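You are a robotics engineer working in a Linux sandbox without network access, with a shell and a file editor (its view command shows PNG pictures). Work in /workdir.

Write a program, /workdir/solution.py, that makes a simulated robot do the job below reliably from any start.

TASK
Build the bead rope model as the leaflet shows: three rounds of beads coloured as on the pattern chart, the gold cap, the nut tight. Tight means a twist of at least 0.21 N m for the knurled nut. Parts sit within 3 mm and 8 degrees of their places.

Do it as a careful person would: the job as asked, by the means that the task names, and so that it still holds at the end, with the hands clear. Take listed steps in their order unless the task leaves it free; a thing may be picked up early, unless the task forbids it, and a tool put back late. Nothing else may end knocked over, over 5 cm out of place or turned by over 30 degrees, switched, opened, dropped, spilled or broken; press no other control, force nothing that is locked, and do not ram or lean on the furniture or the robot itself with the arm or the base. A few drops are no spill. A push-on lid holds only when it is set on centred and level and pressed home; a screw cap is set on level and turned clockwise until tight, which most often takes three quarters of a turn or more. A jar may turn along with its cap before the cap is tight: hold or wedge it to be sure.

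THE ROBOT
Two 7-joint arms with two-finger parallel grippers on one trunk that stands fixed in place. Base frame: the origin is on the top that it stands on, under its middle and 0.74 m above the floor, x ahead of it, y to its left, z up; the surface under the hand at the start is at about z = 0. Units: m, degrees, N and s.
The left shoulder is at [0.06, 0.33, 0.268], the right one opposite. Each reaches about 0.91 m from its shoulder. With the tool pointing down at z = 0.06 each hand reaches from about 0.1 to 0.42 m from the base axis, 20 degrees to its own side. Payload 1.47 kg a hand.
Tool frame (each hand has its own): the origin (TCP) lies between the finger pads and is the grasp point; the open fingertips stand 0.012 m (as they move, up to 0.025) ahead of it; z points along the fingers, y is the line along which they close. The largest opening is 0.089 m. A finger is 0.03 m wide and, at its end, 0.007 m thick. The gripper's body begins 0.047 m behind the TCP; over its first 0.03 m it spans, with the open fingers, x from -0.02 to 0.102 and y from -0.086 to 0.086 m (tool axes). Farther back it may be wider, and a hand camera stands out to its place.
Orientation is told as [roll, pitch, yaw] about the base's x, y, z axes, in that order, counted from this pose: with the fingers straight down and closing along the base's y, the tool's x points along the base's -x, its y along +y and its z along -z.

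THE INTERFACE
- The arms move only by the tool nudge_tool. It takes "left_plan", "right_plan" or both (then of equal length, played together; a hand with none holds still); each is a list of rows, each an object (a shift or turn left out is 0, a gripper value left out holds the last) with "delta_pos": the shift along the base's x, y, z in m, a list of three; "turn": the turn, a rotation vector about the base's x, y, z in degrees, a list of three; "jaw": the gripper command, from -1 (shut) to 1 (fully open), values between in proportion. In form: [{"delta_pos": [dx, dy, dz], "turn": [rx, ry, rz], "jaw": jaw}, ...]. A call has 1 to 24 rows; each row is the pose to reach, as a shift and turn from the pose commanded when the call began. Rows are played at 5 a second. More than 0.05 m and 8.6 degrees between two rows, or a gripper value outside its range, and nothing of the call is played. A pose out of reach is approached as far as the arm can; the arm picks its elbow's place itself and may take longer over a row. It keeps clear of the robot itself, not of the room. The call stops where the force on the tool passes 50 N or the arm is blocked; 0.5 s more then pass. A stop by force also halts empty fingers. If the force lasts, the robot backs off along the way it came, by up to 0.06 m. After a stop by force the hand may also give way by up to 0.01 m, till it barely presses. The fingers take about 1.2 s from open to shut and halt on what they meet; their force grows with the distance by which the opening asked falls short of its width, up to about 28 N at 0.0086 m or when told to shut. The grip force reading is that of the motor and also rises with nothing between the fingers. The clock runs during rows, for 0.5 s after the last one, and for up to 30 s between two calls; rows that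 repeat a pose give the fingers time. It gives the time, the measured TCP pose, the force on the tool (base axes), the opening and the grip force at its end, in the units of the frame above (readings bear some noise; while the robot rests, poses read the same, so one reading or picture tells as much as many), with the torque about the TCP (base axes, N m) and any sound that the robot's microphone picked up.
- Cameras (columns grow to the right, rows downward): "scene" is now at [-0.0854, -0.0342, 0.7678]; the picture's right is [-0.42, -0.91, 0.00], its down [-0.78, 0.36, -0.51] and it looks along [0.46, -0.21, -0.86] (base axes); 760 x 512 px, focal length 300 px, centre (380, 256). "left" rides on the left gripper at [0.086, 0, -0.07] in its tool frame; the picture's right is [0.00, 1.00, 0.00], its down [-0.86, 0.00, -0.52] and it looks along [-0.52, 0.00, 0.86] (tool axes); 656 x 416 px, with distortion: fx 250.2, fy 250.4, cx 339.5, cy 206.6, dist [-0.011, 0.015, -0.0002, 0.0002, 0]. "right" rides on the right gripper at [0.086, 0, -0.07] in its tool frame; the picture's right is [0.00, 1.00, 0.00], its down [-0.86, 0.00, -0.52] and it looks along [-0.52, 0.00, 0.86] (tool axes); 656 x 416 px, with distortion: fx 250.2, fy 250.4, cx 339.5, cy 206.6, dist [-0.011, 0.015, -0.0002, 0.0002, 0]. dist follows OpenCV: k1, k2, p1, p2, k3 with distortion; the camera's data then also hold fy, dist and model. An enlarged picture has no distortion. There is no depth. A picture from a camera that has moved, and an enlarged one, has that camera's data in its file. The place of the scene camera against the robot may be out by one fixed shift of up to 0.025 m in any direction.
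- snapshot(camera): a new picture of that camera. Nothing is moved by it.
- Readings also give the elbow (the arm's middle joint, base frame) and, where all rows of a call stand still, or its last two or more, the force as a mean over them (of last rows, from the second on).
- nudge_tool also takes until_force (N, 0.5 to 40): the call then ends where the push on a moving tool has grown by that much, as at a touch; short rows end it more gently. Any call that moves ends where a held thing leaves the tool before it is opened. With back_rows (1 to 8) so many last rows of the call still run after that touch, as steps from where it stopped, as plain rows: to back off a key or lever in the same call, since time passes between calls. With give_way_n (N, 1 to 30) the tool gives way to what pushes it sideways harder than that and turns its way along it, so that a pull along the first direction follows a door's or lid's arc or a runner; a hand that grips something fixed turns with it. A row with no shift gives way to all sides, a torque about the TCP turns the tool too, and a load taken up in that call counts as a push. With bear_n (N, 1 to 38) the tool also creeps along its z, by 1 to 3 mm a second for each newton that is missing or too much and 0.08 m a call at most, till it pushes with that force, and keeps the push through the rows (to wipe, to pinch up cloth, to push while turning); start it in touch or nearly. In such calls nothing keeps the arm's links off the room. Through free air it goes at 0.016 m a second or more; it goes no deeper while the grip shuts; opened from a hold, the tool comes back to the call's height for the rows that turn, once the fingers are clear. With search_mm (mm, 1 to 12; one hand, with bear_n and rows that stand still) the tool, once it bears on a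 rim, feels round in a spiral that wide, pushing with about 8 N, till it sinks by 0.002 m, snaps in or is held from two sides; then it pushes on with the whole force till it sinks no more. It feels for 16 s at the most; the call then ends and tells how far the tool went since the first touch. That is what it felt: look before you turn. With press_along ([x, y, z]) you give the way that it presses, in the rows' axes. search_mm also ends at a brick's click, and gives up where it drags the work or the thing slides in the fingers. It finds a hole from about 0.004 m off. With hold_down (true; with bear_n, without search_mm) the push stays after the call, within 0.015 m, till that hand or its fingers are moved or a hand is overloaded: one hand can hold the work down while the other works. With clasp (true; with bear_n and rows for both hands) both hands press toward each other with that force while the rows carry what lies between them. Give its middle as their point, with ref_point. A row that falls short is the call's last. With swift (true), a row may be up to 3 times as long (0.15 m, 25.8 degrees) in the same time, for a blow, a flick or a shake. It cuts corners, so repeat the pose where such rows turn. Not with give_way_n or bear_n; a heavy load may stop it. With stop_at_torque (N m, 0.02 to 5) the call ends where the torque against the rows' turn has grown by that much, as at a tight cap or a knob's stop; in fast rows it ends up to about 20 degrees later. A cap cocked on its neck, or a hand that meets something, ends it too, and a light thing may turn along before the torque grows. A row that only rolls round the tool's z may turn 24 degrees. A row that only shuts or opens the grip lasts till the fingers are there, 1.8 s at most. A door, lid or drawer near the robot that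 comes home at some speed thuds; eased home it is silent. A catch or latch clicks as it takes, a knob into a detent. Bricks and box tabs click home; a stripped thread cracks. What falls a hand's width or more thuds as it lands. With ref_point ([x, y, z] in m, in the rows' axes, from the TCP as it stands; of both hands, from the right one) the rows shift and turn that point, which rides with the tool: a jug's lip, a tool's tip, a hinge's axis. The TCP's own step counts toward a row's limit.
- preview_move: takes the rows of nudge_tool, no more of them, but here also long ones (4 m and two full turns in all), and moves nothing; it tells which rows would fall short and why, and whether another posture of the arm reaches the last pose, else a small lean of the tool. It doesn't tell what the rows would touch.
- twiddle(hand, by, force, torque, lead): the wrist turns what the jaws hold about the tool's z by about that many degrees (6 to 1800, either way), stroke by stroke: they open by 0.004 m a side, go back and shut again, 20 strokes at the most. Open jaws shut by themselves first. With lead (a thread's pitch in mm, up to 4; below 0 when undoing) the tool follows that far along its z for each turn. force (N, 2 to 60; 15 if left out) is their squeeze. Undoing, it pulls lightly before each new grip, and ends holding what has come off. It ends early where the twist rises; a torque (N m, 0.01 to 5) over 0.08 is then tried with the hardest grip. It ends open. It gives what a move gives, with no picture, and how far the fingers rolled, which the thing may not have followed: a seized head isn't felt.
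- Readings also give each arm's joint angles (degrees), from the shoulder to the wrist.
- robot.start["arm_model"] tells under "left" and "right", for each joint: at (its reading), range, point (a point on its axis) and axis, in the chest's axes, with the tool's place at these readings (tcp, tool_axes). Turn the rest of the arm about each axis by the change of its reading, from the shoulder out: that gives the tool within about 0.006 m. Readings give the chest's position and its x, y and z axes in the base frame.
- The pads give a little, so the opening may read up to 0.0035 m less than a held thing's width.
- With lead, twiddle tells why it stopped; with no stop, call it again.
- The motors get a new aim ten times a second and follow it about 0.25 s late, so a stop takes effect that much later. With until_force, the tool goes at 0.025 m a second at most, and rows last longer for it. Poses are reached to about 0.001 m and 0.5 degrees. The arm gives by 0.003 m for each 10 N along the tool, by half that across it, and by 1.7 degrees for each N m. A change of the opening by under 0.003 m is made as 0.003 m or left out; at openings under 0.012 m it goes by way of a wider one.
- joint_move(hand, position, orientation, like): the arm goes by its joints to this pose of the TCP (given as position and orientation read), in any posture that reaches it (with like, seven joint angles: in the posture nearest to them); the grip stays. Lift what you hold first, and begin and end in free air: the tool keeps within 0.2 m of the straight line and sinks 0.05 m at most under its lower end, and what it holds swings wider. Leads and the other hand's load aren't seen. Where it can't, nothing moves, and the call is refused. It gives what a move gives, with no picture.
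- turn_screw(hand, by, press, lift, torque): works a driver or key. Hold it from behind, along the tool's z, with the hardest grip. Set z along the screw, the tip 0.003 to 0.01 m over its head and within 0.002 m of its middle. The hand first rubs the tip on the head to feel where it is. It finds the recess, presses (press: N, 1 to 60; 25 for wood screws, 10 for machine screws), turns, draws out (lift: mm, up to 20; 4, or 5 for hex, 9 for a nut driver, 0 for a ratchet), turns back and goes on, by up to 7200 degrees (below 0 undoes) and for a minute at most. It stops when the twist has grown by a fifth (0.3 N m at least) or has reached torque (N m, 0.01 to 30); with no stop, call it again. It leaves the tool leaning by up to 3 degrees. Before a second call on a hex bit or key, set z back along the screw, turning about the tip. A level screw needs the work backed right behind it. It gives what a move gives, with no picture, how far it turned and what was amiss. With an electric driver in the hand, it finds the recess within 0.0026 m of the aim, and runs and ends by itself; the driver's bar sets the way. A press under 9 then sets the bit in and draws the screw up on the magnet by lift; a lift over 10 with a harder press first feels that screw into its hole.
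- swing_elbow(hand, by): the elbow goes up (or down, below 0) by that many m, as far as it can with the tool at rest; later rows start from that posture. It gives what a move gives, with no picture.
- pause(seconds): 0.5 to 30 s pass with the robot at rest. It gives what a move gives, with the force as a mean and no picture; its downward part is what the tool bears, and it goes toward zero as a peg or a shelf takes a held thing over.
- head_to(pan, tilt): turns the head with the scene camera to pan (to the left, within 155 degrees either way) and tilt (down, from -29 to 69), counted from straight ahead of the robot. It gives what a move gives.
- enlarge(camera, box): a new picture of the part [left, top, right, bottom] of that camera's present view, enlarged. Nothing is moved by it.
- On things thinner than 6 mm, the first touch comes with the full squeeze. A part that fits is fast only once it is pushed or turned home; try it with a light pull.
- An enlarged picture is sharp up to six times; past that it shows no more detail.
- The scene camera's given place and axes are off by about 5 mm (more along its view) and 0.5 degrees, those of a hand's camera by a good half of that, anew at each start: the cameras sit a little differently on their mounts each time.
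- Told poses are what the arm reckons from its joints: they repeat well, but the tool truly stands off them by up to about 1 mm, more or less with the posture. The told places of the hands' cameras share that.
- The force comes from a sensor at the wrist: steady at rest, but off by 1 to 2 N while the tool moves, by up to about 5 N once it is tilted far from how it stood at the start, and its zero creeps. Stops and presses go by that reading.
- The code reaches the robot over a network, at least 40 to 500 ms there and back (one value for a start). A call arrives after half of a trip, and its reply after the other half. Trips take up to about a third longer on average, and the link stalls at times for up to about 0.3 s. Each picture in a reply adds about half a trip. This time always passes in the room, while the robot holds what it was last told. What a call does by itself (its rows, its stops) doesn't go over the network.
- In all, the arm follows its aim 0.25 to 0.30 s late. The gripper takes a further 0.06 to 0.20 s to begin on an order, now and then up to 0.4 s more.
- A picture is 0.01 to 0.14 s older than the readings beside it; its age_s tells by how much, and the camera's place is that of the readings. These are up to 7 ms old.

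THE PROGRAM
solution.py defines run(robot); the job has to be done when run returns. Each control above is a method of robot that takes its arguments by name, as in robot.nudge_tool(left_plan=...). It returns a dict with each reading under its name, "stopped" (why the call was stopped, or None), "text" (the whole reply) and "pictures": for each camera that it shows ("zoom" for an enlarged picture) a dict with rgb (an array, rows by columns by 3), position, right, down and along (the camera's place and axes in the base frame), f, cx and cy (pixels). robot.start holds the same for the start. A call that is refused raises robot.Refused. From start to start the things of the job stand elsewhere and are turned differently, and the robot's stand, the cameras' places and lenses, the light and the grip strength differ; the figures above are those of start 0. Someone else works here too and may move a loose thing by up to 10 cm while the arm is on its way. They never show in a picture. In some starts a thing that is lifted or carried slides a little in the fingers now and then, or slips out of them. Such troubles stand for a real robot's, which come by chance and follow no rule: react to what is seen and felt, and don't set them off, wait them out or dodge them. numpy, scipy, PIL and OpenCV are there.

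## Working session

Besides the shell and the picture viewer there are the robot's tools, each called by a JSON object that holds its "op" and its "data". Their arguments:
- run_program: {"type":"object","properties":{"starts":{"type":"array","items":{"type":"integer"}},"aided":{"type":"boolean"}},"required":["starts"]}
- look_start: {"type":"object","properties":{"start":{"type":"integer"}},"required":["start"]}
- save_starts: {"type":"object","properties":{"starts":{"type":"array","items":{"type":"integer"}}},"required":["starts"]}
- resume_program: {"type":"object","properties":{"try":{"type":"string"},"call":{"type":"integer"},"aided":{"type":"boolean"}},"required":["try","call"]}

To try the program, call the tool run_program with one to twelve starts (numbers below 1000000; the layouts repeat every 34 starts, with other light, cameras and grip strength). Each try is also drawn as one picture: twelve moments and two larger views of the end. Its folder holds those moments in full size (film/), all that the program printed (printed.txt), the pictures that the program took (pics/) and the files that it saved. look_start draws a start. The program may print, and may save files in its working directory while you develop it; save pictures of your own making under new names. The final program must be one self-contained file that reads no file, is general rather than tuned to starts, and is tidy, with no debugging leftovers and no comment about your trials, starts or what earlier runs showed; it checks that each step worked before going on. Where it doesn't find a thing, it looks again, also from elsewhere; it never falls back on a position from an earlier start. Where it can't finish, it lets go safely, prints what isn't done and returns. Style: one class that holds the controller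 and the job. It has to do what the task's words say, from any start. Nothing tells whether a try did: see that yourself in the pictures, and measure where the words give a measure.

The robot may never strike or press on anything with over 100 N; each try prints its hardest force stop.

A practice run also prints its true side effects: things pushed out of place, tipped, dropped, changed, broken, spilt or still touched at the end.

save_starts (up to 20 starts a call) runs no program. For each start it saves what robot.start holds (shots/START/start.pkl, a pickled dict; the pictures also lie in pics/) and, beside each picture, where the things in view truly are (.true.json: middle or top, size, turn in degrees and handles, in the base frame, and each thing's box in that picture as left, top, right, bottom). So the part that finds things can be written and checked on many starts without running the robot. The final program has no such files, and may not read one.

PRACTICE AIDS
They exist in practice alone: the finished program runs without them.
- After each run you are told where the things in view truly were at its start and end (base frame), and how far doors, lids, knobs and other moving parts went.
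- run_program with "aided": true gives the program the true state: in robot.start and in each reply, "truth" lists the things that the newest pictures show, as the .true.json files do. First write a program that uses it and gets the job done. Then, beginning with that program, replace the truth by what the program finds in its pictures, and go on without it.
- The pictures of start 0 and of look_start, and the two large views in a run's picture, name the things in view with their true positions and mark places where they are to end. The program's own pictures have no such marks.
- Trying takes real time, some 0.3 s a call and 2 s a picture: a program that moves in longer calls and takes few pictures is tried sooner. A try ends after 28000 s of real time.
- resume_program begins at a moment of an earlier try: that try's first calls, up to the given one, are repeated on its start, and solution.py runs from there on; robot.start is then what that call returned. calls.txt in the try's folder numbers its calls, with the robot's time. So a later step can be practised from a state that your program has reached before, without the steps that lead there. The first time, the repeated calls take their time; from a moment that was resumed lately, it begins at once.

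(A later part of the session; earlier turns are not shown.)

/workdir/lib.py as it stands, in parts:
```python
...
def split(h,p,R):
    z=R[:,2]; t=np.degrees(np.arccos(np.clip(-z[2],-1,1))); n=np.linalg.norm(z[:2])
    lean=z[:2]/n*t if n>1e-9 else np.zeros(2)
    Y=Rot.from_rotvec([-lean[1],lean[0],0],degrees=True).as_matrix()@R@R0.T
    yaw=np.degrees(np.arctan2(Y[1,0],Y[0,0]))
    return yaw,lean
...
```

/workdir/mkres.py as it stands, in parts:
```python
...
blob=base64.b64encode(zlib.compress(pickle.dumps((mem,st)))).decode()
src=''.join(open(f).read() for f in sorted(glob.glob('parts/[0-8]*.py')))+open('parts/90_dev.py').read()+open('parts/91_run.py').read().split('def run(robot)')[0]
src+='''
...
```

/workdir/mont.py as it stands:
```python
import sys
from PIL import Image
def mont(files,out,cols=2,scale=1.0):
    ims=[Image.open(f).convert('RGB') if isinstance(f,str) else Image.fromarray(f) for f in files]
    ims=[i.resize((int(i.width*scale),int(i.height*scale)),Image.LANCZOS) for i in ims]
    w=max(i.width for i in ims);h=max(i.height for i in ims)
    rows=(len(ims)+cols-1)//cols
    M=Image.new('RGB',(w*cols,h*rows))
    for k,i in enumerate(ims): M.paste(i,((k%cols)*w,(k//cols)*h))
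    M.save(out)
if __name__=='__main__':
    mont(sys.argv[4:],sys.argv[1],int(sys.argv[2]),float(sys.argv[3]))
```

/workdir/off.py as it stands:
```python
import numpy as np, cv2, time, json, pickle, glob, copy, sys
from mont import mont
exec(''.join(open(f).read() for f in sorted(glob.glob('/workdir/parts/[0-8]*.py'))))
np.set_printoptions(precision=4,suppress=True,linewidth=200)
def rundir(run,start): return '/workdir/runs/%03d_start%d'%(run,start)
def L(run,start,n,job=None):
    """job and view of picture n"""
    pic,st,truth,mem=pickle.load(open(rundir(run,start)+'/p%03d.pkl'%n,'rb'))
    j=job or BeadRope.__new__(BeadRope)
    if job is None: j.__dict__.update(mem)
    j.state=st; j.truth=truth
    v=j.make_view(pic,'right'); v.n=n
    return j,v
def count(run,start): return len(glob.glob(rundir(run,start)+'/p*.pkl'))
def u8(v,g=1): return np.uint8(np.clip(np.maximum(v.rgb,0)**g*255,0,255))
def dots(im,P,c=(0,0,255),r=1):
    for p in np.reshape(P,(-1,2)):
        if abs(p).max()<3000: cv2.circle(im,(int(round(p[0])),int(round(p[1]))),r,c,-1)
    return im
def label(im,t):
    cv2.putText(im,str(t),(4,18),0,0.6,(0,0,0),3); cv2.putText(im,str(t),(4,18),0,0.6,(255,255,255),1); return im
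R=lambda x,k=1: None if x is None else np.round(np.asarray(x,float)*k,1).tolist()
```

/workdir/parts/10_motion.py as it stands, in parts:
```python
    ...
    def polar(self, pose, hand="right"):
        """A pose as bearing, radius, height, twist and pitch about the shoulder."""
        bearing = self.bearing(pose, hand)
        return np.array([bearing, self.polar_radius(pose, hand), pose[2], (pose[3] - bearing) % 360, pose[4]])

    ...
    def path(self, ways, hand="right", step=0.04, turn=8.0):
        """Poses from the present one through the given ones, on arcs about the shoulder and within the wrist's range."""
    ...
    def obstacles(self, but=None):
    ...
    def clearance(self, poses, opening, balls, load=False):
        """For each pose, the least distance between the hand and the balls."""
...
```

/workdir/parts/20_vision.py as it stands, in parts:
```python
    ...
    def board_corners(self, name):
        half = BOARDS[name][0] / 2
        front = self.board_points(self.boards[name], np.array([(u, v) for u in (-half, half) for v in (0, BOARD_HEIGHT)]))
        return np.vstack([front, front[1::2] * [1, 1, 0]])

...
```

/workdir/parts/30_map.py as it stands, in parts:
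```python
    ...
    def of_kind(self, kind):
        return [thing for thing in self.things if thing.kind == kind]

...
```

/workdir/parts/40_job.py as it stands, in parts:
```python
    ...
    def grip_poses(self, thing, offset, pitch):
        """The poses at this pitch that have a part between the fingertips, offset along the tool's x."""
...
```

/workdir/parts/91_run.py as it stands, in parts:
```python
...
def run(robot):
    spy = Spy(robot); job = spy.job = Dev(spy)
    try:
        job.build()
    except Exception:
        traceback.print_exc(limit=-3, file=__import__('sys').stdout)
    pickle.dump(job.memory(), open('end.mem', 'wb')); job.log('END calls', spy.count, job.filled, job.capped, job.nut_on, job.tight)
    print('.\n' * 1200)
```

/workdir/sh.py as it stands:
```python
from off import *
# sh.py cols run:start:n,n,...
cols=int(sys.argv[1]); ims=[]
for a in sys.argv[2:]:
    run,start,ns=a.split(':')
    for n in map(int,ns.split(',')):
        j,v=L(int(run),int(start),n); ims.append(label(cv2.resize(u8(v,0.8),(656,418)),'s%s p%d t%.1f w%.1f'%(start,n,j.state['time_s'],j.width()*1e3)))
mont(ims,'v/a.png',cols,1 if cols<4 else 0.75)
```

```bash
cd /workdir; python3 - <<'EOF'
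r='parts/91_run.py'; s=open(r).read(); s=s.replace("\n    print('.\\n' * 1200)",""); open(r,'w').write(s)
EOF
tail -2 parts/91_run.py; grep -v '^\.$' runs/018_start13/printed.txt > /tmp/p13.txt; n=$(grep -n "plan_grip ('nut" /tmp/p13.txt | head -1 | cut -d: -f1); tail -n +$n /tmp/p13.txt | grep -v REPLY | cut -c1-170 | head -42; tail -n +$n /tmp/p13.txt | grep REPLY | head -3 | cut -c1-700
```

```text
        traceback.print_exc(limit=-3, file=__import__('sys').stdout)
    pickle.dump(job.memory(), open('end.mem', 'wb')); job.log('END calls', spy.count, job.filled, job.capped, job.nut_on, job.tight)
 849.5 c700 p132 plan_grip ('nut', [571.6, -365.5], [180.0, 0.0], [0.19, 0.19], 0.0)
 855.9 c708 p135 fit_resting (0.72, [-4.1, -1.5], [0.0, -0.0, 1.0])
 862.0 c712 p135 take (0.0293, [0.8, -0.0, 17.4])
Trying the nut part again: a part slipped out of the fingers
 867.3 c717 p136 recover (1, [357.5, -161.5, -23.7])
 867.3 c717 p136 plan_grip ('nut', [570.9, -311.5], [180.0, 0.0], [0.19, 0.19], 0.0)
 873.0 c725 p139 fit_resting (0.66, [-4.2, -1.8], [0.0, -0.0, 1.0])
 879.1 c729 p139 take (0.0296, [0.5, -0.0, 16.0])
 887.4 c734 p140 fit_held [0.97, [0.3, 0.1, 16.3], [0.4, 0.1]]
 887.4 c734 p140 fit_stand [357.6, -161.3, -23.8]
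 892.0 c739 p141 fit_held [0.97, [0.6, 0.1, 16.1], [1.0, 0.1]]
 892.0 c739 p141 fit_stand [357.5, -161.2, -23.2]
 898.0 c744 p141 lower (None, [124.0, 131.9], [1.0, 0.3, 0.3])
 906.2 c745 p141 turn_nut (False, (120, 5, 0.08), [-0.9, -1.7, 157.2], 204.8, [-3.6, -5.8, 12.3], [-0.08, 0.24, 0.03], 0.0293)
 915.1 c750 p141 twist_felt (0.0, [0.6, 0.4, 0.0], 156.6)
 924.9 c752 p141 turn_nut (False, (np.float64(305.08355300360773), 4, 0.07), [0.0, -0.4, 156.3], 229.0, [-2.6, -4.1, 12.7], [-0.12, 0.26, 0.04], 0.0293)
 926.0 c753 p141 twist_felt (0.02, [-2.8, -3.9, 13.2], 156.3)
 931.8 c754 p141 turn_nut (False, (np.float64(208.8879510379575), 4, 0.07), [0.0, 0.1, 156.2], 133.3, [-3.7, -4.4, 13.4], [-0.08, 0.24, 0.03], 0.0293)
 932.9 c755 p141 twist_felt (0.01, [-3.4, -4.2, 13.3], 156.2)
 938.7 c756 p141 turn_nut (False, (np.float64(113.31507532394687), 4, 0.07), [0.4, 0.3, 155.8], 36.9, [-3.5, -4.6, 13.5], [-0.05, 0.28, 0.02], 0.0293)
 939.9 c757 p141 twist_felt (0.0, [-3.6, -4.0, 13.8], 155.8)
 941.3 c758 p141 turn_nut (False, (np.float64(16.91901609363235), 4, 0.07), [0.5, 0.2, 155.7], 21.1, [-2.9, -1.8, 13.0], [-0.08, 0.24, 0.03], 0.0289)
 942.4 c759 p141 twist_felt (0.03, [-2.6, -1.7, 13.0], 155.7)
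 957.8 c766 p141 twist_felt (0.0, [0.7, 0.3, 0.2], 155.7)
 967.7 c768 p141 turn_nut (False, (np.float64(305.2005127924909), 4, 0.07), [0.7, 0.1, 154.8], 229.0, [-6.0, -3.7, 14.2], [-0.12, 0.24, 0.03], 0.0293)
 968.8 c769 p141 twist_felt (0.03, [-5.5, -3.2, 13.3], 154.8)
 974.4 c770 p141 turn_nut (False, (np.float64(208.97285405913914), 4, 0.07), [0.6, 0.4, 154.5], 133.2, [-4.5, 1.0, 14.4], [0.15, 0.2, 0.03], 0.0293)
 975.5 c771 p141 twist_felt (0.02, [-4.7, 0.8, 14.4], 154.5)
 980.9 c772 p141 turn_nut (False, (np.float64(113.12098262767915), 4, 0.07), [0.6, 0.5, 154.2], 37.2, [-4.4, 2.4, 14.6], [0.09, 0.21, 0.03], 0.0289)
 982.0 c773 p141 twist_felt (0.03, [-4.1, 2.5, 14.7], 154.2)
 983.4 c774 p141 turn_nut (False, (np.float64(17.20644770116538), 4, 0.07), [0.7, 0.4, 154.1], 21.1, [-4.4, 3.6, 14.4], [0.04, 0.22, 0.02], 0.0289)
 984.5 c775 p141 twist_felt (0.01, [-3.9, 3.9, 14.0], 154.1)
 996.6 c779 p141 twist_felt (0.0, [0.8, 0.3, 0.0], 153.8)
1006.4 c781 p141 turn_nut (False, (np.float64(305.0024936758502), 4, 0.07), [0.8, 0.1, 153.4], 229.2, [-4.9, 0.4, 13.0], [-0.07, 0.22, 0.02], 0.0293)
1007.5 c782 p141 twist_felt (0.02, [-4.7, 0.8, 13.0], 153.4)
1013.4 c783 p141 turn_nut (False, (np.float64(209.1810914057958), 4, 0.07), [0.8, 0.2, 153.0], 133.1, [-2.1, 1.6, 11.6], [0.01, 0.02, 0.04], 0.0289)
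1014.5 c784 p141 twist_felt (0.04, [-2.1, 1.8, 11.5], 153.0)
1019.9 c785 p141 turn_nut (False, (np.float64(113.06654893290363), 4, 0.07), [1.2, 0.1, 152.5], 37.0, [-2.1, 3.9, 13.7], [0.09, 0.22, 0.02], 0.0289)
1021.0 c786 p141 twist_felt (-0.02, [-2.4, 4.0, 13.8], 152.5)
1022.9 c787 p141 turn_nut (False, (np.float64(16.89946656509246), 4, 0.07), [1.2, 0.2, 152.5], 21.4, [-2.0, 5.1, 15.5], [0.06, 0.26, 0.04], 0.0289)
1024.0 c788 p141 twist_felt (0.03, [-1.9, 5.2, 15.5], 152.5)
1038.9 c795 p141 twist_felt (0.01, [0.7, 0.6, 0.1], 152.6)
 864.8 REPLY nudge_tool stopped in row 4 (right hand): the held thing left the tool; the commanded pose is now the None | right_position: [0.5467, -0.3204, 0.1895] / right_wrist_force: [1.1, 0.6, -0.3] / right_gripper_width: 0.0189 / heard: thud
 898.0 REPLY nudge_tool stopped in row 5 (right hand): the force on the tool changed by as much as was asked; the  None | right_position: [0.3589, -0.1618, 0.159] / right_wrist_force: [1.0, 0.3, 0.3] / right_gripper_width: 0.0296
1228.1 REPLY nudge_tool stopped in row 15 (right hand): the torque grew by the amount asked; the commanded pose is None | right_position: [0.3591, -0.1621, 0.1423] / right_wrist_force: [0.0, 0.4, 0.8] / right_gripper_width: 0.0293
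```

```bash
cd /workdir; cat > nl.py <<'EOF'
import sys,re
L=[l for l in open(sys.argv[1]) if 'turn_nut' in l]
a,b,k=map(int,sys.argv[2:5])
print(len(L))
for l in L[a:b:k]:
    l=re.sub(r'np.float64\((\d+)\.\d*\)',r'\1',l); print(re.sub(r' p\d+ turn_nut','',l).replace(', ',',').rstrip()[:130])
EOF
python3 nl.py runs/018_start13/printed.txt 12 40 2;  python3 nl.py runs/018_start13/printed.txt 40 900 60;  python3 nl.py runs/018_start13/printed.txt -6 9999 1; python3 - <<'EOF'
import os,glob
for s in (13,3,19,8):
    d='/workdir/runs/018_start%d/'%s
    P=sorted(glob.glob(d+'p*.pkl')); import time
    print(s,[time.strftime('%H:%M',time.gmtime(os.path.getmtime(f))) for f in (P[0],P[len(P)//2],P[-2],P[-1],d+'end.mem')])
EOF
```

```text
760
1022.9 c787 (False,(16,4,0.07),[1.2,0.2,152.5],21.4,[-2.0,5.1,15.5],[0.06,0.26,0.04],0.0289)
1056.0 c799 (False,(209,4,0.07),[1.7,0.1,151.5],133.5,[-3.2,2.9,14.7],[0.02,0.03,0.04],0.0289)
1065.2 c803 (False,(17,4,0.07),[0.8,-0.8,150.9],21.6,[0.8,6.5,13.2],[-0.02,0.04,0.04],0.0289)
1100.9 c815 (False,(209,4,0.07),[2.1,0.0,148.3],133.7,[1.2,0.9,15.0],[-0.15,0.09,0.03],0.0293)
1112.8 c819 (False,(17,4,0.07),[0.7,-0.8,147.6],21.6,[3.9,6.0,13.1],[0.02,0.18,0.04],0.0293)
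1139.4 c828 (False,(209,4,0.07),[2.4,-0.4,147.1],133.4,[1.1,6.8,12.5],[-0.13,0.07,0.02],0.0289)
1149.3 c832 (False,(17,4,0.07),[0.4,-1.3,146.5],21.4,[3.5,7.9,13.9],[-0.01,0.13,0.03],0.0289)
1178.7 c843 (False,(209,4,0.07),[2.7,-0.8,145.7],133.5,[0.4,-0.3,15.8],[-0.13,0.07,0.04],0.0289)
1187.9 c847 (False,(17,4,0.07),[0.2,-1.5,145.3],21.3,[5.4,4.5,13.5],[-0.13,0.07,0.04],0.0289)
1222.2 c859 (False,(208,4,0.07),[2.2,-0.5,143.6],133.2,[2.1,0.1,13.0],[-0.07,0.09,0.04],0.0293)
1231.5 c863 (False,(4,1,0.2),[1.7,-0.9,142.1],74.2,[-7.6,-4.0,16.1],[-0.09,0.15,0.09],0.0289)
1236.6 c867 (False,(4,1,0.2),[1.7,-0.9,142.0],66.1,[-6.0,-2.0,13.7],[-0.1,0.21,0.08],0.0289)
1241.7 c871 (False,(4,1,0.2),[1.6,-0.9,141.9],58.1,[-5.7,-0.7,13.5],[-0.09,0.25,0.11],0.0289)
1246.8 c875 (False,(4,1,0.2),[1.6,-0.8,141.8],50.1,[-5.6,-0.8,14.0],[-0.09,0.19,0.14],0.0289)
760
1252.2 c879 (False,(4,1,0.2),[1.4,-1.0,142.0],42.4,[-5.6,-0.3,13.8],[-0.17,0.21,0.14],0.0289)
1411.1 c1005 (True,(4,1,0.2),[0.9,2.1,139.7],267.2,[0.1,1.0,0.7],[-0.06,-0.2,-0.01],0.0289)
1539.0 c1125 (True,(4,1,0.2),[-0.5,3.6,139.3],254.9,[1.2,0.8,0.7],[-0.06,0.14,-0.13],0.0289)
1666.1 c1245 (True,(4,1,0.2),[-0.4,4.4,138.2],244.9,[0.1,0.7,1.4],[-0.09,0.11,-0.08],0.0289)
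1793.5 c1365 (True,(4,1,0.2),[0.4,6.7,135.4],234.8,[-0.5,0.8,1.0],[-0.1,0.06,-0.09],0.0289)
1923.3 c1485 (True,(4,1,0.2),[2.1,7.4,134.2],217.9,[-0.4,0.4,1.4],[-0.08,-0.02,-0.08],0.0289)
2052.9 c1605 (True,(4,1,0.2),[3.9,7.9,134.1],200.3,[-0.8,1.1,2.0],[-0.22,-0.04,-0.06],0.0289)
2180.1 c1725 (True,(4,1,0.2),[4.1,7.9,134.0],189.8,[-0.5,1.0,1.1],[-0.12,-0.01,-0.05],0.0289)
2306.4 c1845 (True,(4,1,0.2),[4.2,7.8,134.0],180.0,[-0.4,1.0,1.4],[-0.2,-0.02,-0.04],0.0289)
2432.7 c1965 (True,(4,1,0.2),[4.6,7.6,133.8],172.1,[-0.3,0.9,1.7],[-0.2,0.01,-0.07],0.0289)
2559.6 c2085 (True,(4,1,0.2),[5.3,7.5,134.0],163.8,[0.2,1.2,1.1],[-0.17,0.04,-0.08],0.0289)
2686.3 c2205 (True,(4,1,0.2),[8.2,7.2,133.8],155.6,[0.1,0.8,1.6],[-0.21,-0.02,-0.02],0.0293)
760
2805.5 c2313 (True,(4,1,0.2),[14.4,1.7,133.6],132.6,[0.6,0.7,1.0],[-0.13,0.03,-0.15],0.0289)
2807.7 c2315 (True,(4,1,0.2),[14.5,1.5,133.6],132.3,[0.7,0.5,1.2],[-0.19,0.03,-0.16],0.0289)
2810.1 c2317 (True,(4,1,0.2),[14.5,1.3,133.8],131.8,[0.4,-0.1,1.5],[-0.18,0.04,-0.18],0.0283)
2813.5 c2319 (False,(4,1,0.2),[14.7,0.0,133.8],128.6,[-5.9,-4.0,15.7],[-0.19,0.21,0.16],0.0279)
2816.6 c2321 (False,(4,1,0.2),[15.1,-1.8,133.6],124.9,[-2.2,-4.6,12.2],[-0.22,0.18,0.24],0.0272)
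2819.9 c2323 (False,(4,1,0.2),[15.4,-3.0,133.8],121.2,[-0.7,-7.6,11.8],[-0.18,0.16,0.33],0.0268)
13 ['14:44', '14:47', '14:51', '16:28', '16:28']
3 ['14:44', '14:48', '14:52', '17:48', '17:48']
19 ['14:44', '14:48', '14:52', '14:52', '18:22']
8 ['14:44', '14:47', '14:50', '14:50', '14:50']
```

```bash
cd /workdir; awk '$1>=1212 && $1<=1345' /tmp/p13.txt | sed -E 's/np.float64\(([0-9]+)\.[0-9]*\)/\1/; s/ c[0-9]+ p[0-9]+//; s/, /,/g; s/REPLY nudge_tool//; s/\(right hand\)//; s/; the commanded.*None//; s/right_//g' | cut -c1-125 | head -64; rm -f v/a.png; python3 - <<'EOF'
from off import *
j,v=L(18,13,142); a=u8(v,0.7)
b=cv2.imread('runs/018_start19/film.png')[600:,640:,::-1]; c=cv2.imread('runs/018_start3/film.png')[600:,640:,::-1]
mont([cv2.resize(x,(640,400)) for x in (a,b,c)],'v/a.png',3,1)
EOF
```

```text
1213.6 turn_nut (False,(304,4,0.07),[1.5,0.6,144.6],229.1,[-1.2,-3.2,13.2],[-0.18,0.02,0.04],0.0296)
1214.7 twist_felt (0.02,[-1.4,-3.1,13.4],144.6)
1222.2 turn_nut (False,(208,4,0.07),[2.2,-0.5,143.6],133.2,[2.1,0.1,13.0],[-0.07,0.09,0.04],0.0293)
1223.3 twist_felt (0.0,[2.1,0.3,13.1],143.6)
1228.1  stopped in row 15 : the torque grew by the amount asked | position: [0.3591,-0.1621,0.1423] / wrist_force: [0.0,0.4,0
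1228.1 turn_nut (True,(113,4,0.07),[1.6,-0.9,142.3],77.8,[0.0,0.4,0.8],[-0.14,-0.03,-0.03],0.0293)
1229.2 twist_felt (-0.04,[0.5,0.6,0.6],142.3)
1231.5 turn_nut (False,(4,1,0.2),[1.7,-0.9,142.1],74.2,[-7.6,-4.0,16.1],[-0.09,0.15,0.09],0.0289)
1232.6 twist_felt (0.07,[-5.9,-2.9,14.6],142.1)
1234.0 turn_nut (False,(4,1,0.2),[1.7,-0.9,142.1],70.1,[-7.2,-3.5,15.2],[-0.09,0.14,0.1],0.0289)
1235.1 twist_felt (0.09,[-6.1,-2.8,14.4],142.1)
1236.6 turn_nut (False,(4,1,0.2),[1.7,-0.9,142.0],66.1,[-6.0,-2.0,13.7],[-0.1,0.21,0.08],0.0289)
1237.7 twist_felt (0.06,[-6.6,-2.6,14.7],142.0)
1239.1 turn_nut (False,(4,1,0.2),[1.7,-0.9,142.0],62.2,[-7.0,-3.9,15.4],[-0.15,0.23,0.11],0.0289)
1240.2 twist_felt (0.09,[-6.3,-3.2,14.8],142.0)
1241.7 turn_nut (False,(4,1,0.2),[1.6,-0.9,141.9],58.1,[-5.7,-0.7,13.5],[-0.09,0.25,0.11],0.0289)
1242.8 twist_felt (0.09,[-5.9,-0.4,13.7],141.9)
1244.2 turn_nut (False,(4,1,0.2),[1.6,-0.9,141.9],54.3,[-5.6,-0.6,13.8],[-0.14,0.19,0.13],0.0289)
1245.3 twist_felt (0.08,[-5.3,-0.3,13.5],141.9)
1246.8 turn_nut (False,(4,1,0.2),[1.6,-0.8,141.8],50.1,[-5.6,-0.8,14.0],[-0.09,0.19,0.14],0.0289)
1247.8 twist_felt (0.1,[-5.4,-0.7,13.7],142.0)
1249.3 turn_nut (False,(4,1,0.2),[1.4,-1.0,142.0],46.3,[-5.5,-0.6,13.6],[-0.11,0.27,0.13],0.0289)
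1250.4 twist_felt (0.08,[-5.2,-0.2,13.3],142.0)
1252.2 turn_nut (False,(4,1,0.2),[1.4,-1.0,142.0],42.4,[-5.6,-0.3,13.8],[-0.17,0.21,0.14],0.0289)
1253.3 twist_felt (0.12,[-5.9,-0.1,14.1],142.0)
1254.8 turn_nut (False,(4,1,0.2),[1.4,-0.9,141.9],38.5,[-6.2,-0.8,14.4],[-0.16,0.22,0.14],0.0289)
1255.9 twist_felt (0.1,[-5.8,-0.8,13.7],141.9)
1257.7 turn_nut (False,(4,1,0.2),[1.4,-0.9,141.9],34.4,[-4.2,1.7,12.8],[-0.12,0.24,0.16],0.0289)
1258.8 twist_felt (0.11,[-4.3,1.4,12.8],141.9)
1260.3 turn_nut (False,(4,1,0.2),[1.4,-0.9,141.8],30.5,[-4.7,1.5,13.0],[-0.12,0.2,0.18],0.0289)
1261.4 twist_felt (0.16,[-4.9,2.0,13.2],141.8)
1263.6 turn_nut (False,(4,1,0.2),[1.3,-0.9,141.6],26.5,[-4.0,2.0,12.9],[-0.09,0.28,0.21],0.0289)
1264.7 twist_felt (0.16,[-3.7,1.9,12.6],141.6)
1278.7 twist_felt (0.02,[0.4,0.7,0.3],141.2)
1281.2  stopped in row 2 : the torque grew by the amount asked | position: [0.3579,-0.1611,0.1412] / wrist_force: [-0.1,1.1,0
1281.2 turn_nut (True,(304,4,0.07),[0.4,0.1,141.2],324.3,[-0.1,1.1,0.7],[-0.14,0.0,-0.05],0.0289)
1282.3 twist_felt (-0.02,[0.5,1.0,0.3],141.2)
1283.8  stopped in row 4 : the torque grew by the amount asked | position: [0.3579,-0.161,0.1412] / wrist_force: [-0.9,-0.5,2
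1283.8 turn_nut (True,(4,1,0.2),[0.4,0.2,141.2],321.8,[-0.9,-0.5,2.3],[-0.06,-0.01,0.03],0.0289)
1284.9 twist_felt (0.06,[0.6,0.6,0.6],141.2)
1287.2 turn_nut (False,(4,1,0.2),[0.4,0.4,141.1],318.2,[-5.5,-3.4,14.4],[-0.12,0.2,0.15],0.0289)
1288.3 twist_felt (0.14,[-5.8,-3.2,14.3],141.1)
1290.5 turn_nut (False,(4,1,0.2),[0.3,0.4,140.9],314.3,[-6.2,-3.4,14.1],[-0.19,0.1,0.18],0.0289)
1291.6 twist_felt (0.14,[-5.9,-3.3,14.0],140.9)
1293.5 turn_nut (False,(4,1,0.2),[0.3,0.5,140.8],310.5,[-4.9,-1.1,13.4],[-0.09,0.17,0.19],0.0289)
1294.6 twist_felt (0.16,[-4.9,-0.9,13.3],140.8)
1296.8 turn_nut (False,(4,1,0.2),[0.4,0.7,140.7],306.3,[-4.7,-1.8,13.3],[-0.19,0.17,0.25],0.0289)
1297.9 twist_felt (0.18,[-4.6,-1.5,13.2],140.7)
1299.9 turn_nut (False,(4,1,0.2),[0.5,0.8,140.7],302.5,[-4.4,-1.0,12.8],[-0.17,0.22,0.25],0.0289)
1301.0 twist_felt (0.25,[-4.5,-1.3,13.1],140.7)
1302.4 turn_nut (False,(4,1,0.2),[0.6,0.9,140.6],298.2,[-4.4,-1.1,12.6],[-0.17,0.2,0.27],0.0289)
1303.5 twist_felt (0.19,[-4.4,-0.7,12.5],140.5)
1305.8 turn_nut (False,(4,1,0.2),[0.5,1.2,140.5],294.5,[-4.7,-1.3,13.1],[-0.13,0.21,0.26],0.0289)
1306.9 twist_felt (0.17,[-4.8,-1.2,12.9],140.5)
1309.1 turn_nut (False,(4,1,0.2),[0.6,1.3,140.5],290.4,[-6.3,-2.1,15.6],[-0.12,0.16,0.28],0.0289)
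1310.2 twist_felt (0.2,[-6.3,-1.8,15.6],140.5)
1312.4 turn_nut (False,(4,1,0.2),[0.7,1.5,140.4],286.3,[-5.4,0.6,15.0],[-0.18,0.22,0.32],0.0289)
1313.6 twist_felt (0.22,[-4.7,0.7,14.7],140.4)
1315.4 turn_nut (False,(4,1,0.2),[0.9,1.5,140.3],282.7,[-5.1,0.5,14.4],[-0.25,0.1,0.3],0.0289)
1316.5 twist_felt (0.17,[-5.3,0.4,14.6],140.3)
1317.6  stopped in row 3 : the torque grew by the amount asked | position: [0.3585,-0.1597,0.1402] / wrist_force: [-1.2,-0.4,
1317.6 turn_nut (True,(4,1,0.2),[1.0,1.5,140.2],281.2,[-1.2,-0.4,2.0],[-0.04,0.06,-0.05],0.0293)
1318.7 twist_felt (-0.06,[-0.8,-0.1,1.1],140.2)
1319.8  stopped in row 3 : the torque grew by the amount asked | position: [0.3585,-0.1597,0.1402] / wrist_force: [1.3,1.4,0.
```

View /workdir/v/a.png

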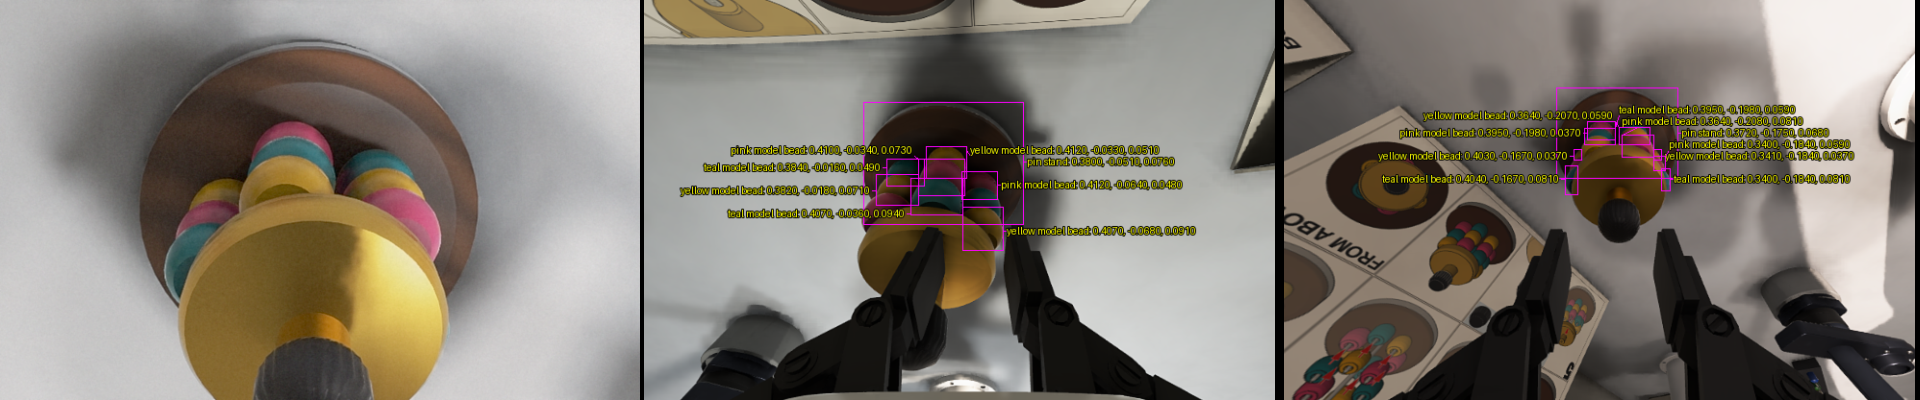

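```bash
cd /workdir; cat > nl2.py <<'EOF'
import sys,re
import numpy as np
for f in sys.argv[2:]:
    L=[l for l in open(f) if 'turn_nut' in l or 'twist_felt' in l or 'heard' in l or ' lower (None' in l]
    out=[]; tot=0; last=None; n=0; big=0
    for l in L:
        if 'heard' in l: out.append('\nHEARD '+l.split()[0]+l.split('heard')[1][:30].strip()); continue
        if ' lower ' in l: out.append('\n'+l.split('lower')[1].strip()+'\n'); continue
        v=eval(l[l.index(' (')+1:])
        if 'turn_nut' in l:
            if last is not None: tot+= (last-v[3]) if v[3]<=last+1 else 325-v[3]
            last=v[3]
            if v[5][2]>0.065 or v[0]: big+=1
            if 0<big<=int(sys.argv[1]) : out.append('%d:%s%.2f/%d/%.1f'%(tot,'S' if v[0] else '',v[5][2],np.hypot(*v[4][:2]),v[2][2]))
    print(f,' '.join(out))
    print('max',max(eval(l[l.index(' (')+1:])[5][2] for l in L if 'turn_nut' in l))
EOF
python3 nl2.py 60 runs/018_start3/printed.txt runs/018_start19/printed.txt | cut -c1-1500; python3 nl2.py 34 runs/018_start13/printed.txt
```

```text
runs/018_start3/printed.txt 
HEARD 1043.0: thud 
HEARD 1115.2: thud 
(None, [88.0, 91.7], [-0.5, 0.1, -0.2])
 
(None, [124.0, 132.2], [-0.2, 0.0, -0.3])
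 2694:S-0.09/0/145.6 2697:0.09/7/145.6 2702:0.11/7/145.5 2705:0.10/8/145.4 2710:0.11/7/145.3 2713:0.13/7/145.2 2717:0.14/7/145.1 2721:0.18/6/144.8 2725:0.22/8/144.7 2726:S-0.08/0/144.4 2730:0.19/7/144.4 2733:0.15/7/144.3 2737:0.16/6/144.2 2741:0.23/7/144.2 2745:0.19/8/144.1 2749:0.25/7/144.1 2753:0.25/5/144.0 2757:0.21/6/143.9 2761:0.28/7/143.9 2765:0.23/5/143.9 2769:0.26/5/143.8 2773:0.26/5/143.8 2777:0.28/6/143.5 2781:0.23/6/143.0 2783:S0.05/1/142.6 2785:S-0.04/0/142.2 2785:S-0.10/1/141.9 2786:S-0.02/1/141.9 2786:S-0.07/0/141.8 2786:S-0.10/0/141.5 2787:S-0.10/1/141.1 2788:S0.00/2/140.7 2788:S-0.10/1/140.3 2789:S-0.07/2/140.0 2790:S-0.12/2/139.7 2793:0.17/8/139.0 2797:0.05/8/138.1 2801:0.16/9/137.6 2803:S0.03/2/137.5 2803:S-0.07/0/137.4 2804:S-0.04/0/137.4 2804:S-0.08/0/137.4 2805:S-0.02/0/137.3 2805:S0.01/0/137.3 2805:S-0.09/1/137.3 2806:S0.01/0/137.2 2806:S-0.05/1/137.2 2807:S0.04/0/137.1 2807:S0.02/0/137.1 2807:S0.00/1/137.1 2807:S-0.01/1/137.1 2808:S0.04/0/137.1 2808:S0.00/1/137.0 2809:S-0.03/0/137.0 2809:S0.04/0/137.0 2809:S-0.02/0/137.0 2810:S-0.07/1/137.0 2810:S-0.05/0/137.0 2811:S-0.07/0/136.9 2811:S0.02/0/136.9 2811:S-0.04/2/136.9
max 0.3
runs/018_start19/printed.txt 
(None, [88.0, 92.1], [0.1, 1.0, 0.0])
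 
(None, [124.0, 132.7], [0.4, 0.8, 0.7])
 2596:S-0.07/0/145.1 2599:0.09/8/145.1 2603:0.11/7/145.1 2607:0.12/5/145.1 2611:0.10/6/145.1 2615:0.12/7/145.1 2619:0.11/6/145.1 2623:0.17/5/145.1 2627:0.13/5/145.1 2631:0.15/5/145.0 2635:0.20/3/144.8 2639:0.19/5/144.8 2643:0.20/3/144.8 2647:0.20/4/144.7 2651:0.21/4/144.7 2655:0.23/3/144.7 2659:0.24/4/144.5 2663:0.27/4/144.4 2667:0.23/4/144.2 2671:0.27/4/143.8 2674:0.23/4/143.5 2679:0.22/5/142.8 2683:0.26/4/142.1 2687:0.19/3/141.4 2691:0.14/2/140.7 2695:0.09/2/140.1 2698:S-0.04/1/139.7 2698:S-0.07/1/139.6 2698:S-0.08/2/139.6 2699:S-0.05/1/139.6 2699:S-0.01/0/139.6 2700:S-0.06/1/139.5 2700:S-0.03/0/139.5 2700:S-0.01/1/139.5 2701:S-0.01/0/139.5 2701:S0.00/0/139.5 2701:S-0.06/1/139.4 2702:S-0.09/0/139.4 2702:S-0.03/0/139.4 2703:S-0.02/0/139.4 2703:S0.00/0/139.4 2704:S-0.03/0/139.3 2704:S0.00/1/139.3 2704:S-0.06/1/139.3 2705:S0.00/1/139.3 2705:S-0.02/0/139.3 2705:S0.02/0/139.3 2706:S-0.02/1/139.3 2706:S-0.07/0/139.3 2706:S0.02/0/139.3 2707:S-0.04/0/139.2 2707:S-0.04/0/139.2 2707:S-0.07/0/139.2 2708:S-0.03/0/139.2 2708:S-0.03/1/139.2 2708:S0.01/0/139.2 2708:S-0.01/1/139.2 2709:S0.02/0/139.2 2709:S-0.03/1/139.2 2709:S-0.01/1/139.2
max 0.27
runs/018_start13/printed.txt 
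(None, [88.0, 92.2], [1.1, 0.3, 0.6])
 
HEARD 864.8: thud 
(None, [124.0, 131.9], [1.0, 0.3, 0.3])
 2372:S-0.03/0/142.3 2376:0.09/8/142.1 2380:0.10/8/142.1 2384:0.08/6/142.0 2388:0.11/8/142.0 2392:0.11/5/141.9 2396:0.13/5/141.9 2400:0.14/5/141.8 2404:0.13/5/142.0 2408:0.14/5/142.0 2412:0.14/6/141.9 2416:0.16/4/141.9 2420:0.18/4/141.8 2424:0.21/4/141.6 2424:S-0.05/1/141.2 2427:S0.03/1/141.2 2430:0.15/6/141.1 2434:0.18/7/140.9 2438:0.19/5/140.8 2442:0.25/5/140.7 2446:0.25/4/140.7 2450:0.27/4/140.6 2454:0.26/4/140.5 2458:0.28/6/140.5 2462:0.32/5/140.4 2466:0.30/5/140.3 2467:S-0.05/1/140.2 2468:S0.02/1/140.2 2468:S-0.05/2/140.2 2468:S-0.04/0/140.2 2469:S-0.07/0/140.2 2469:S0.00/0/140.2 2469:S-0.05/1/140.2 2470:S-0.09/1/140.2
max 0.33
```

```bash
cd /workdir; for s in 0 4; do grep -v '^\.$' runs/018_start$s/printed.txt | grep -v fit_stand | cut -c1-330 | tail -14 | grep -v '^  *[~^]'; done; grep -v '^\.$' runs/018_start8/printed.txt | grep -v "fit_stand\|fit_held\|seen_at\|confirm\|lower\|take\|fit_rest" | awk '$1>700 || /Trying/' | cut -c1-150 | head -12;  for s in 3 8 13 19; do echo $s; grep "Trying\|look_round\|measure_st\|put_down\|LEFT\|in_reach\|confirm (False" runs/018_start$s/printed.txt | cut -c1-110 | uniq | head -14; done
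```

```text
  50.7 c37 p14 calibrate ([-2.5, -1.2, 2.0], [-0.3, 0.1, -0.2], array([ 0.4847, -0.2529, 13.0821]))
  55.5 REPLY nudge_tool None None | right_position: [0.6817, -0.4089, 0.3618] / right_wrist_force: [-0.1, 0.4, 0.2] / right_gripper_width: 0.0889 / right hand out of reach, approached as far as the arm can: row 9 (row 9: the arm is stretched; short by 0.017 m and 0.0 degrees)
Traceback (most recent call last):
  File "solution.py", line 1029, in follow
    self.move(way, **options)
  File "solution.py", line 1023, in move
    self.must(np.linalg.norm(miss[:3]) < 0.008 and np.abs((miss[3:] + 180) % 360 - 180).max() < 5, "the arm fell short")
  File "solution.py", line 1012, in must
    raise RuntimeError(trouble)
RuntimeError: the arm fell short
  55.5 END calls 39 [0, 0, 0, 0, 0, 0] False False False

Traceback (most recent call last):
  File "solution.py", line 1033, in travel
    self.follow(self.route(goal, self.width()))
  File "solution.py", line 1027, in follow
    self.must(ways is not None, "no free way was found")
  File "solution.py", line 1012, in must
    raise RuntimeError(trouble)
RuntimeError: no free way was found
  39.0 END calls 31 [0, 0, 0, 0, 0, 0] False False False

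 716.8 c483 p99 plan_grip ('teal', [742.1, -349.3], [319.7, 0.0], [0.19, 0.19], np.float64(-0.005))
 771.4 c517 p105 plan_grip ('teal', [486.7, -73.3], [30.3, 0.0], [0.19, 0.19], np.float64(-0.005))
 817.7 c546 p111 plan_grip ('yellow', [313.4, 118.2], [279.5, 0.0], [0.19, 0.19], np.float64(-0.005))
 865.1 c578 p117 plan_grip NONE
Trying the pink part again: no pink part was found within reach
 866.9 c580 p118 recover (3, [520.6, -187.2, -69.3])
 866.9 c580 p118 plan_grip NONE
Trying the pink part again: no pink part was found within reach
 868.6 c582 p119 recover (3, [520.6, -187.2, -69.3])
 868.6 c582 p119 plan_grip NONE
Trying the pink part again: no pink part was found within reach
 870.2 c584 p120 recover (3, [520.6, -187.2, -69.3])
3
  69.6 c44 p15 look_round (20, [391.5, -193.8, -70.4])
 892.3 c556 p108 put_down (5, [391.3, -193.4, -70.5])
 966.5 c603 p117 put_down (4, [391.1, -193.8, -70.4])
Trying the pink part again: a part slipped out of the fingers
Trying the cap part again: a part slipped out of the fingers
1144.6 c714 p143 look_round (2, [391.2, -193.4, -70.4])
8
  60.7 c42 p15 look_round (20, [520.7, -187.1, -68.7])
Trying the pink part again: no pink part was found within reach
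13
  54.3 c46 p15 look_round (20, [357.5, -161.4, -24.5])
 101.6 c84 p21 right_posture ('LEFT', [29.3, -0.6, -29.0, 124.1, -0.4, 56.6, -49.3])
 114.7 c97 p24 right_posture ('LEFT', [26.7, -1.2, -26.7, 124.7, -0.6, 56.4, -49.2])
 730.7 c601 p114 put_down (4, [357.3, -161.3, -24.4])
Trying the nut part again: a part slipped out of the fingers
19
  60.5 c43 p15 look_round (20, [402.8, -61.4, -49.6])
 748.3 c527 p102 put_down (7, [402.4, -61.1, -49.5])
 975.0 c684 p129 put_down (3, [402.8, -61.5, -49.8])
```

```bash
cd /workdir; python3 - <<'EOF'
from off import *
j,v=L(18,8,120)
print([(t.kind,R(t.place,1e3)) for t in j.things], j.boards)
th=j.of_kind('pink')[0]
for p in (-30,-20,20,30):
    poses=j.grip_poses(th,0.005,p); B=j.obstacles(but=th)
    print(p,[(int(j.polar(q)[3]),round(g*1e3)) for q,g in zip(poses,j.clearance(poses,0.044,B))])
print(j.board_corners('chart').round(2))
EOF
rm -f v/a.png; python3 sh.py 3 18:8:1,2,3,4,5,6; python3 -c "
import cv2; a=cv2.imread('/workdir/v/a.png'); cv2.imwrite('/workdir/v/a.png',cv2.resize(a,None,fx=0.7,fy=0.7,interpolation=cv2.INTER_AREA))"
```

```text
[('pink', [828.1, -348.0, 12.0]), ('cap', [333.1, -44.0, 12.0]), ('nut', [612.2, -343.8, 12.0])] {'chart': array([  0.7398,  -0.2469, -51.3577]), 'leaflet': array([  0.5041,  -0.0342, -46.8051])}
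-30 [(20, -2), (30, -1), (40, 0), (50, 2), (309, -12), (319, -12), (329, -12)]
-20 [(20, -3), (30, -2), (329, -12)]
20 [(149, -12), (159, -12), (169, -12), (180, -12), (190, -12), (200, -3), (210, -2)]
30 [(129, -12), (139, -12), (149, -12), (159, -12), (169, -12), (180, -12), (190, -5), (200, -2), (210, -1), (220, 0), (230, 2)]
[[ 0.69 -0.18  0.  ]
 [ 0.8  -0.09  0.26]
 [ 0.79 -0.31  0.  ]
 [ 0.91 -0.22  0.26]
 [ 0.8  -0.09  0.  ]
 [ 0.91 -0.22  0.  ]]
```

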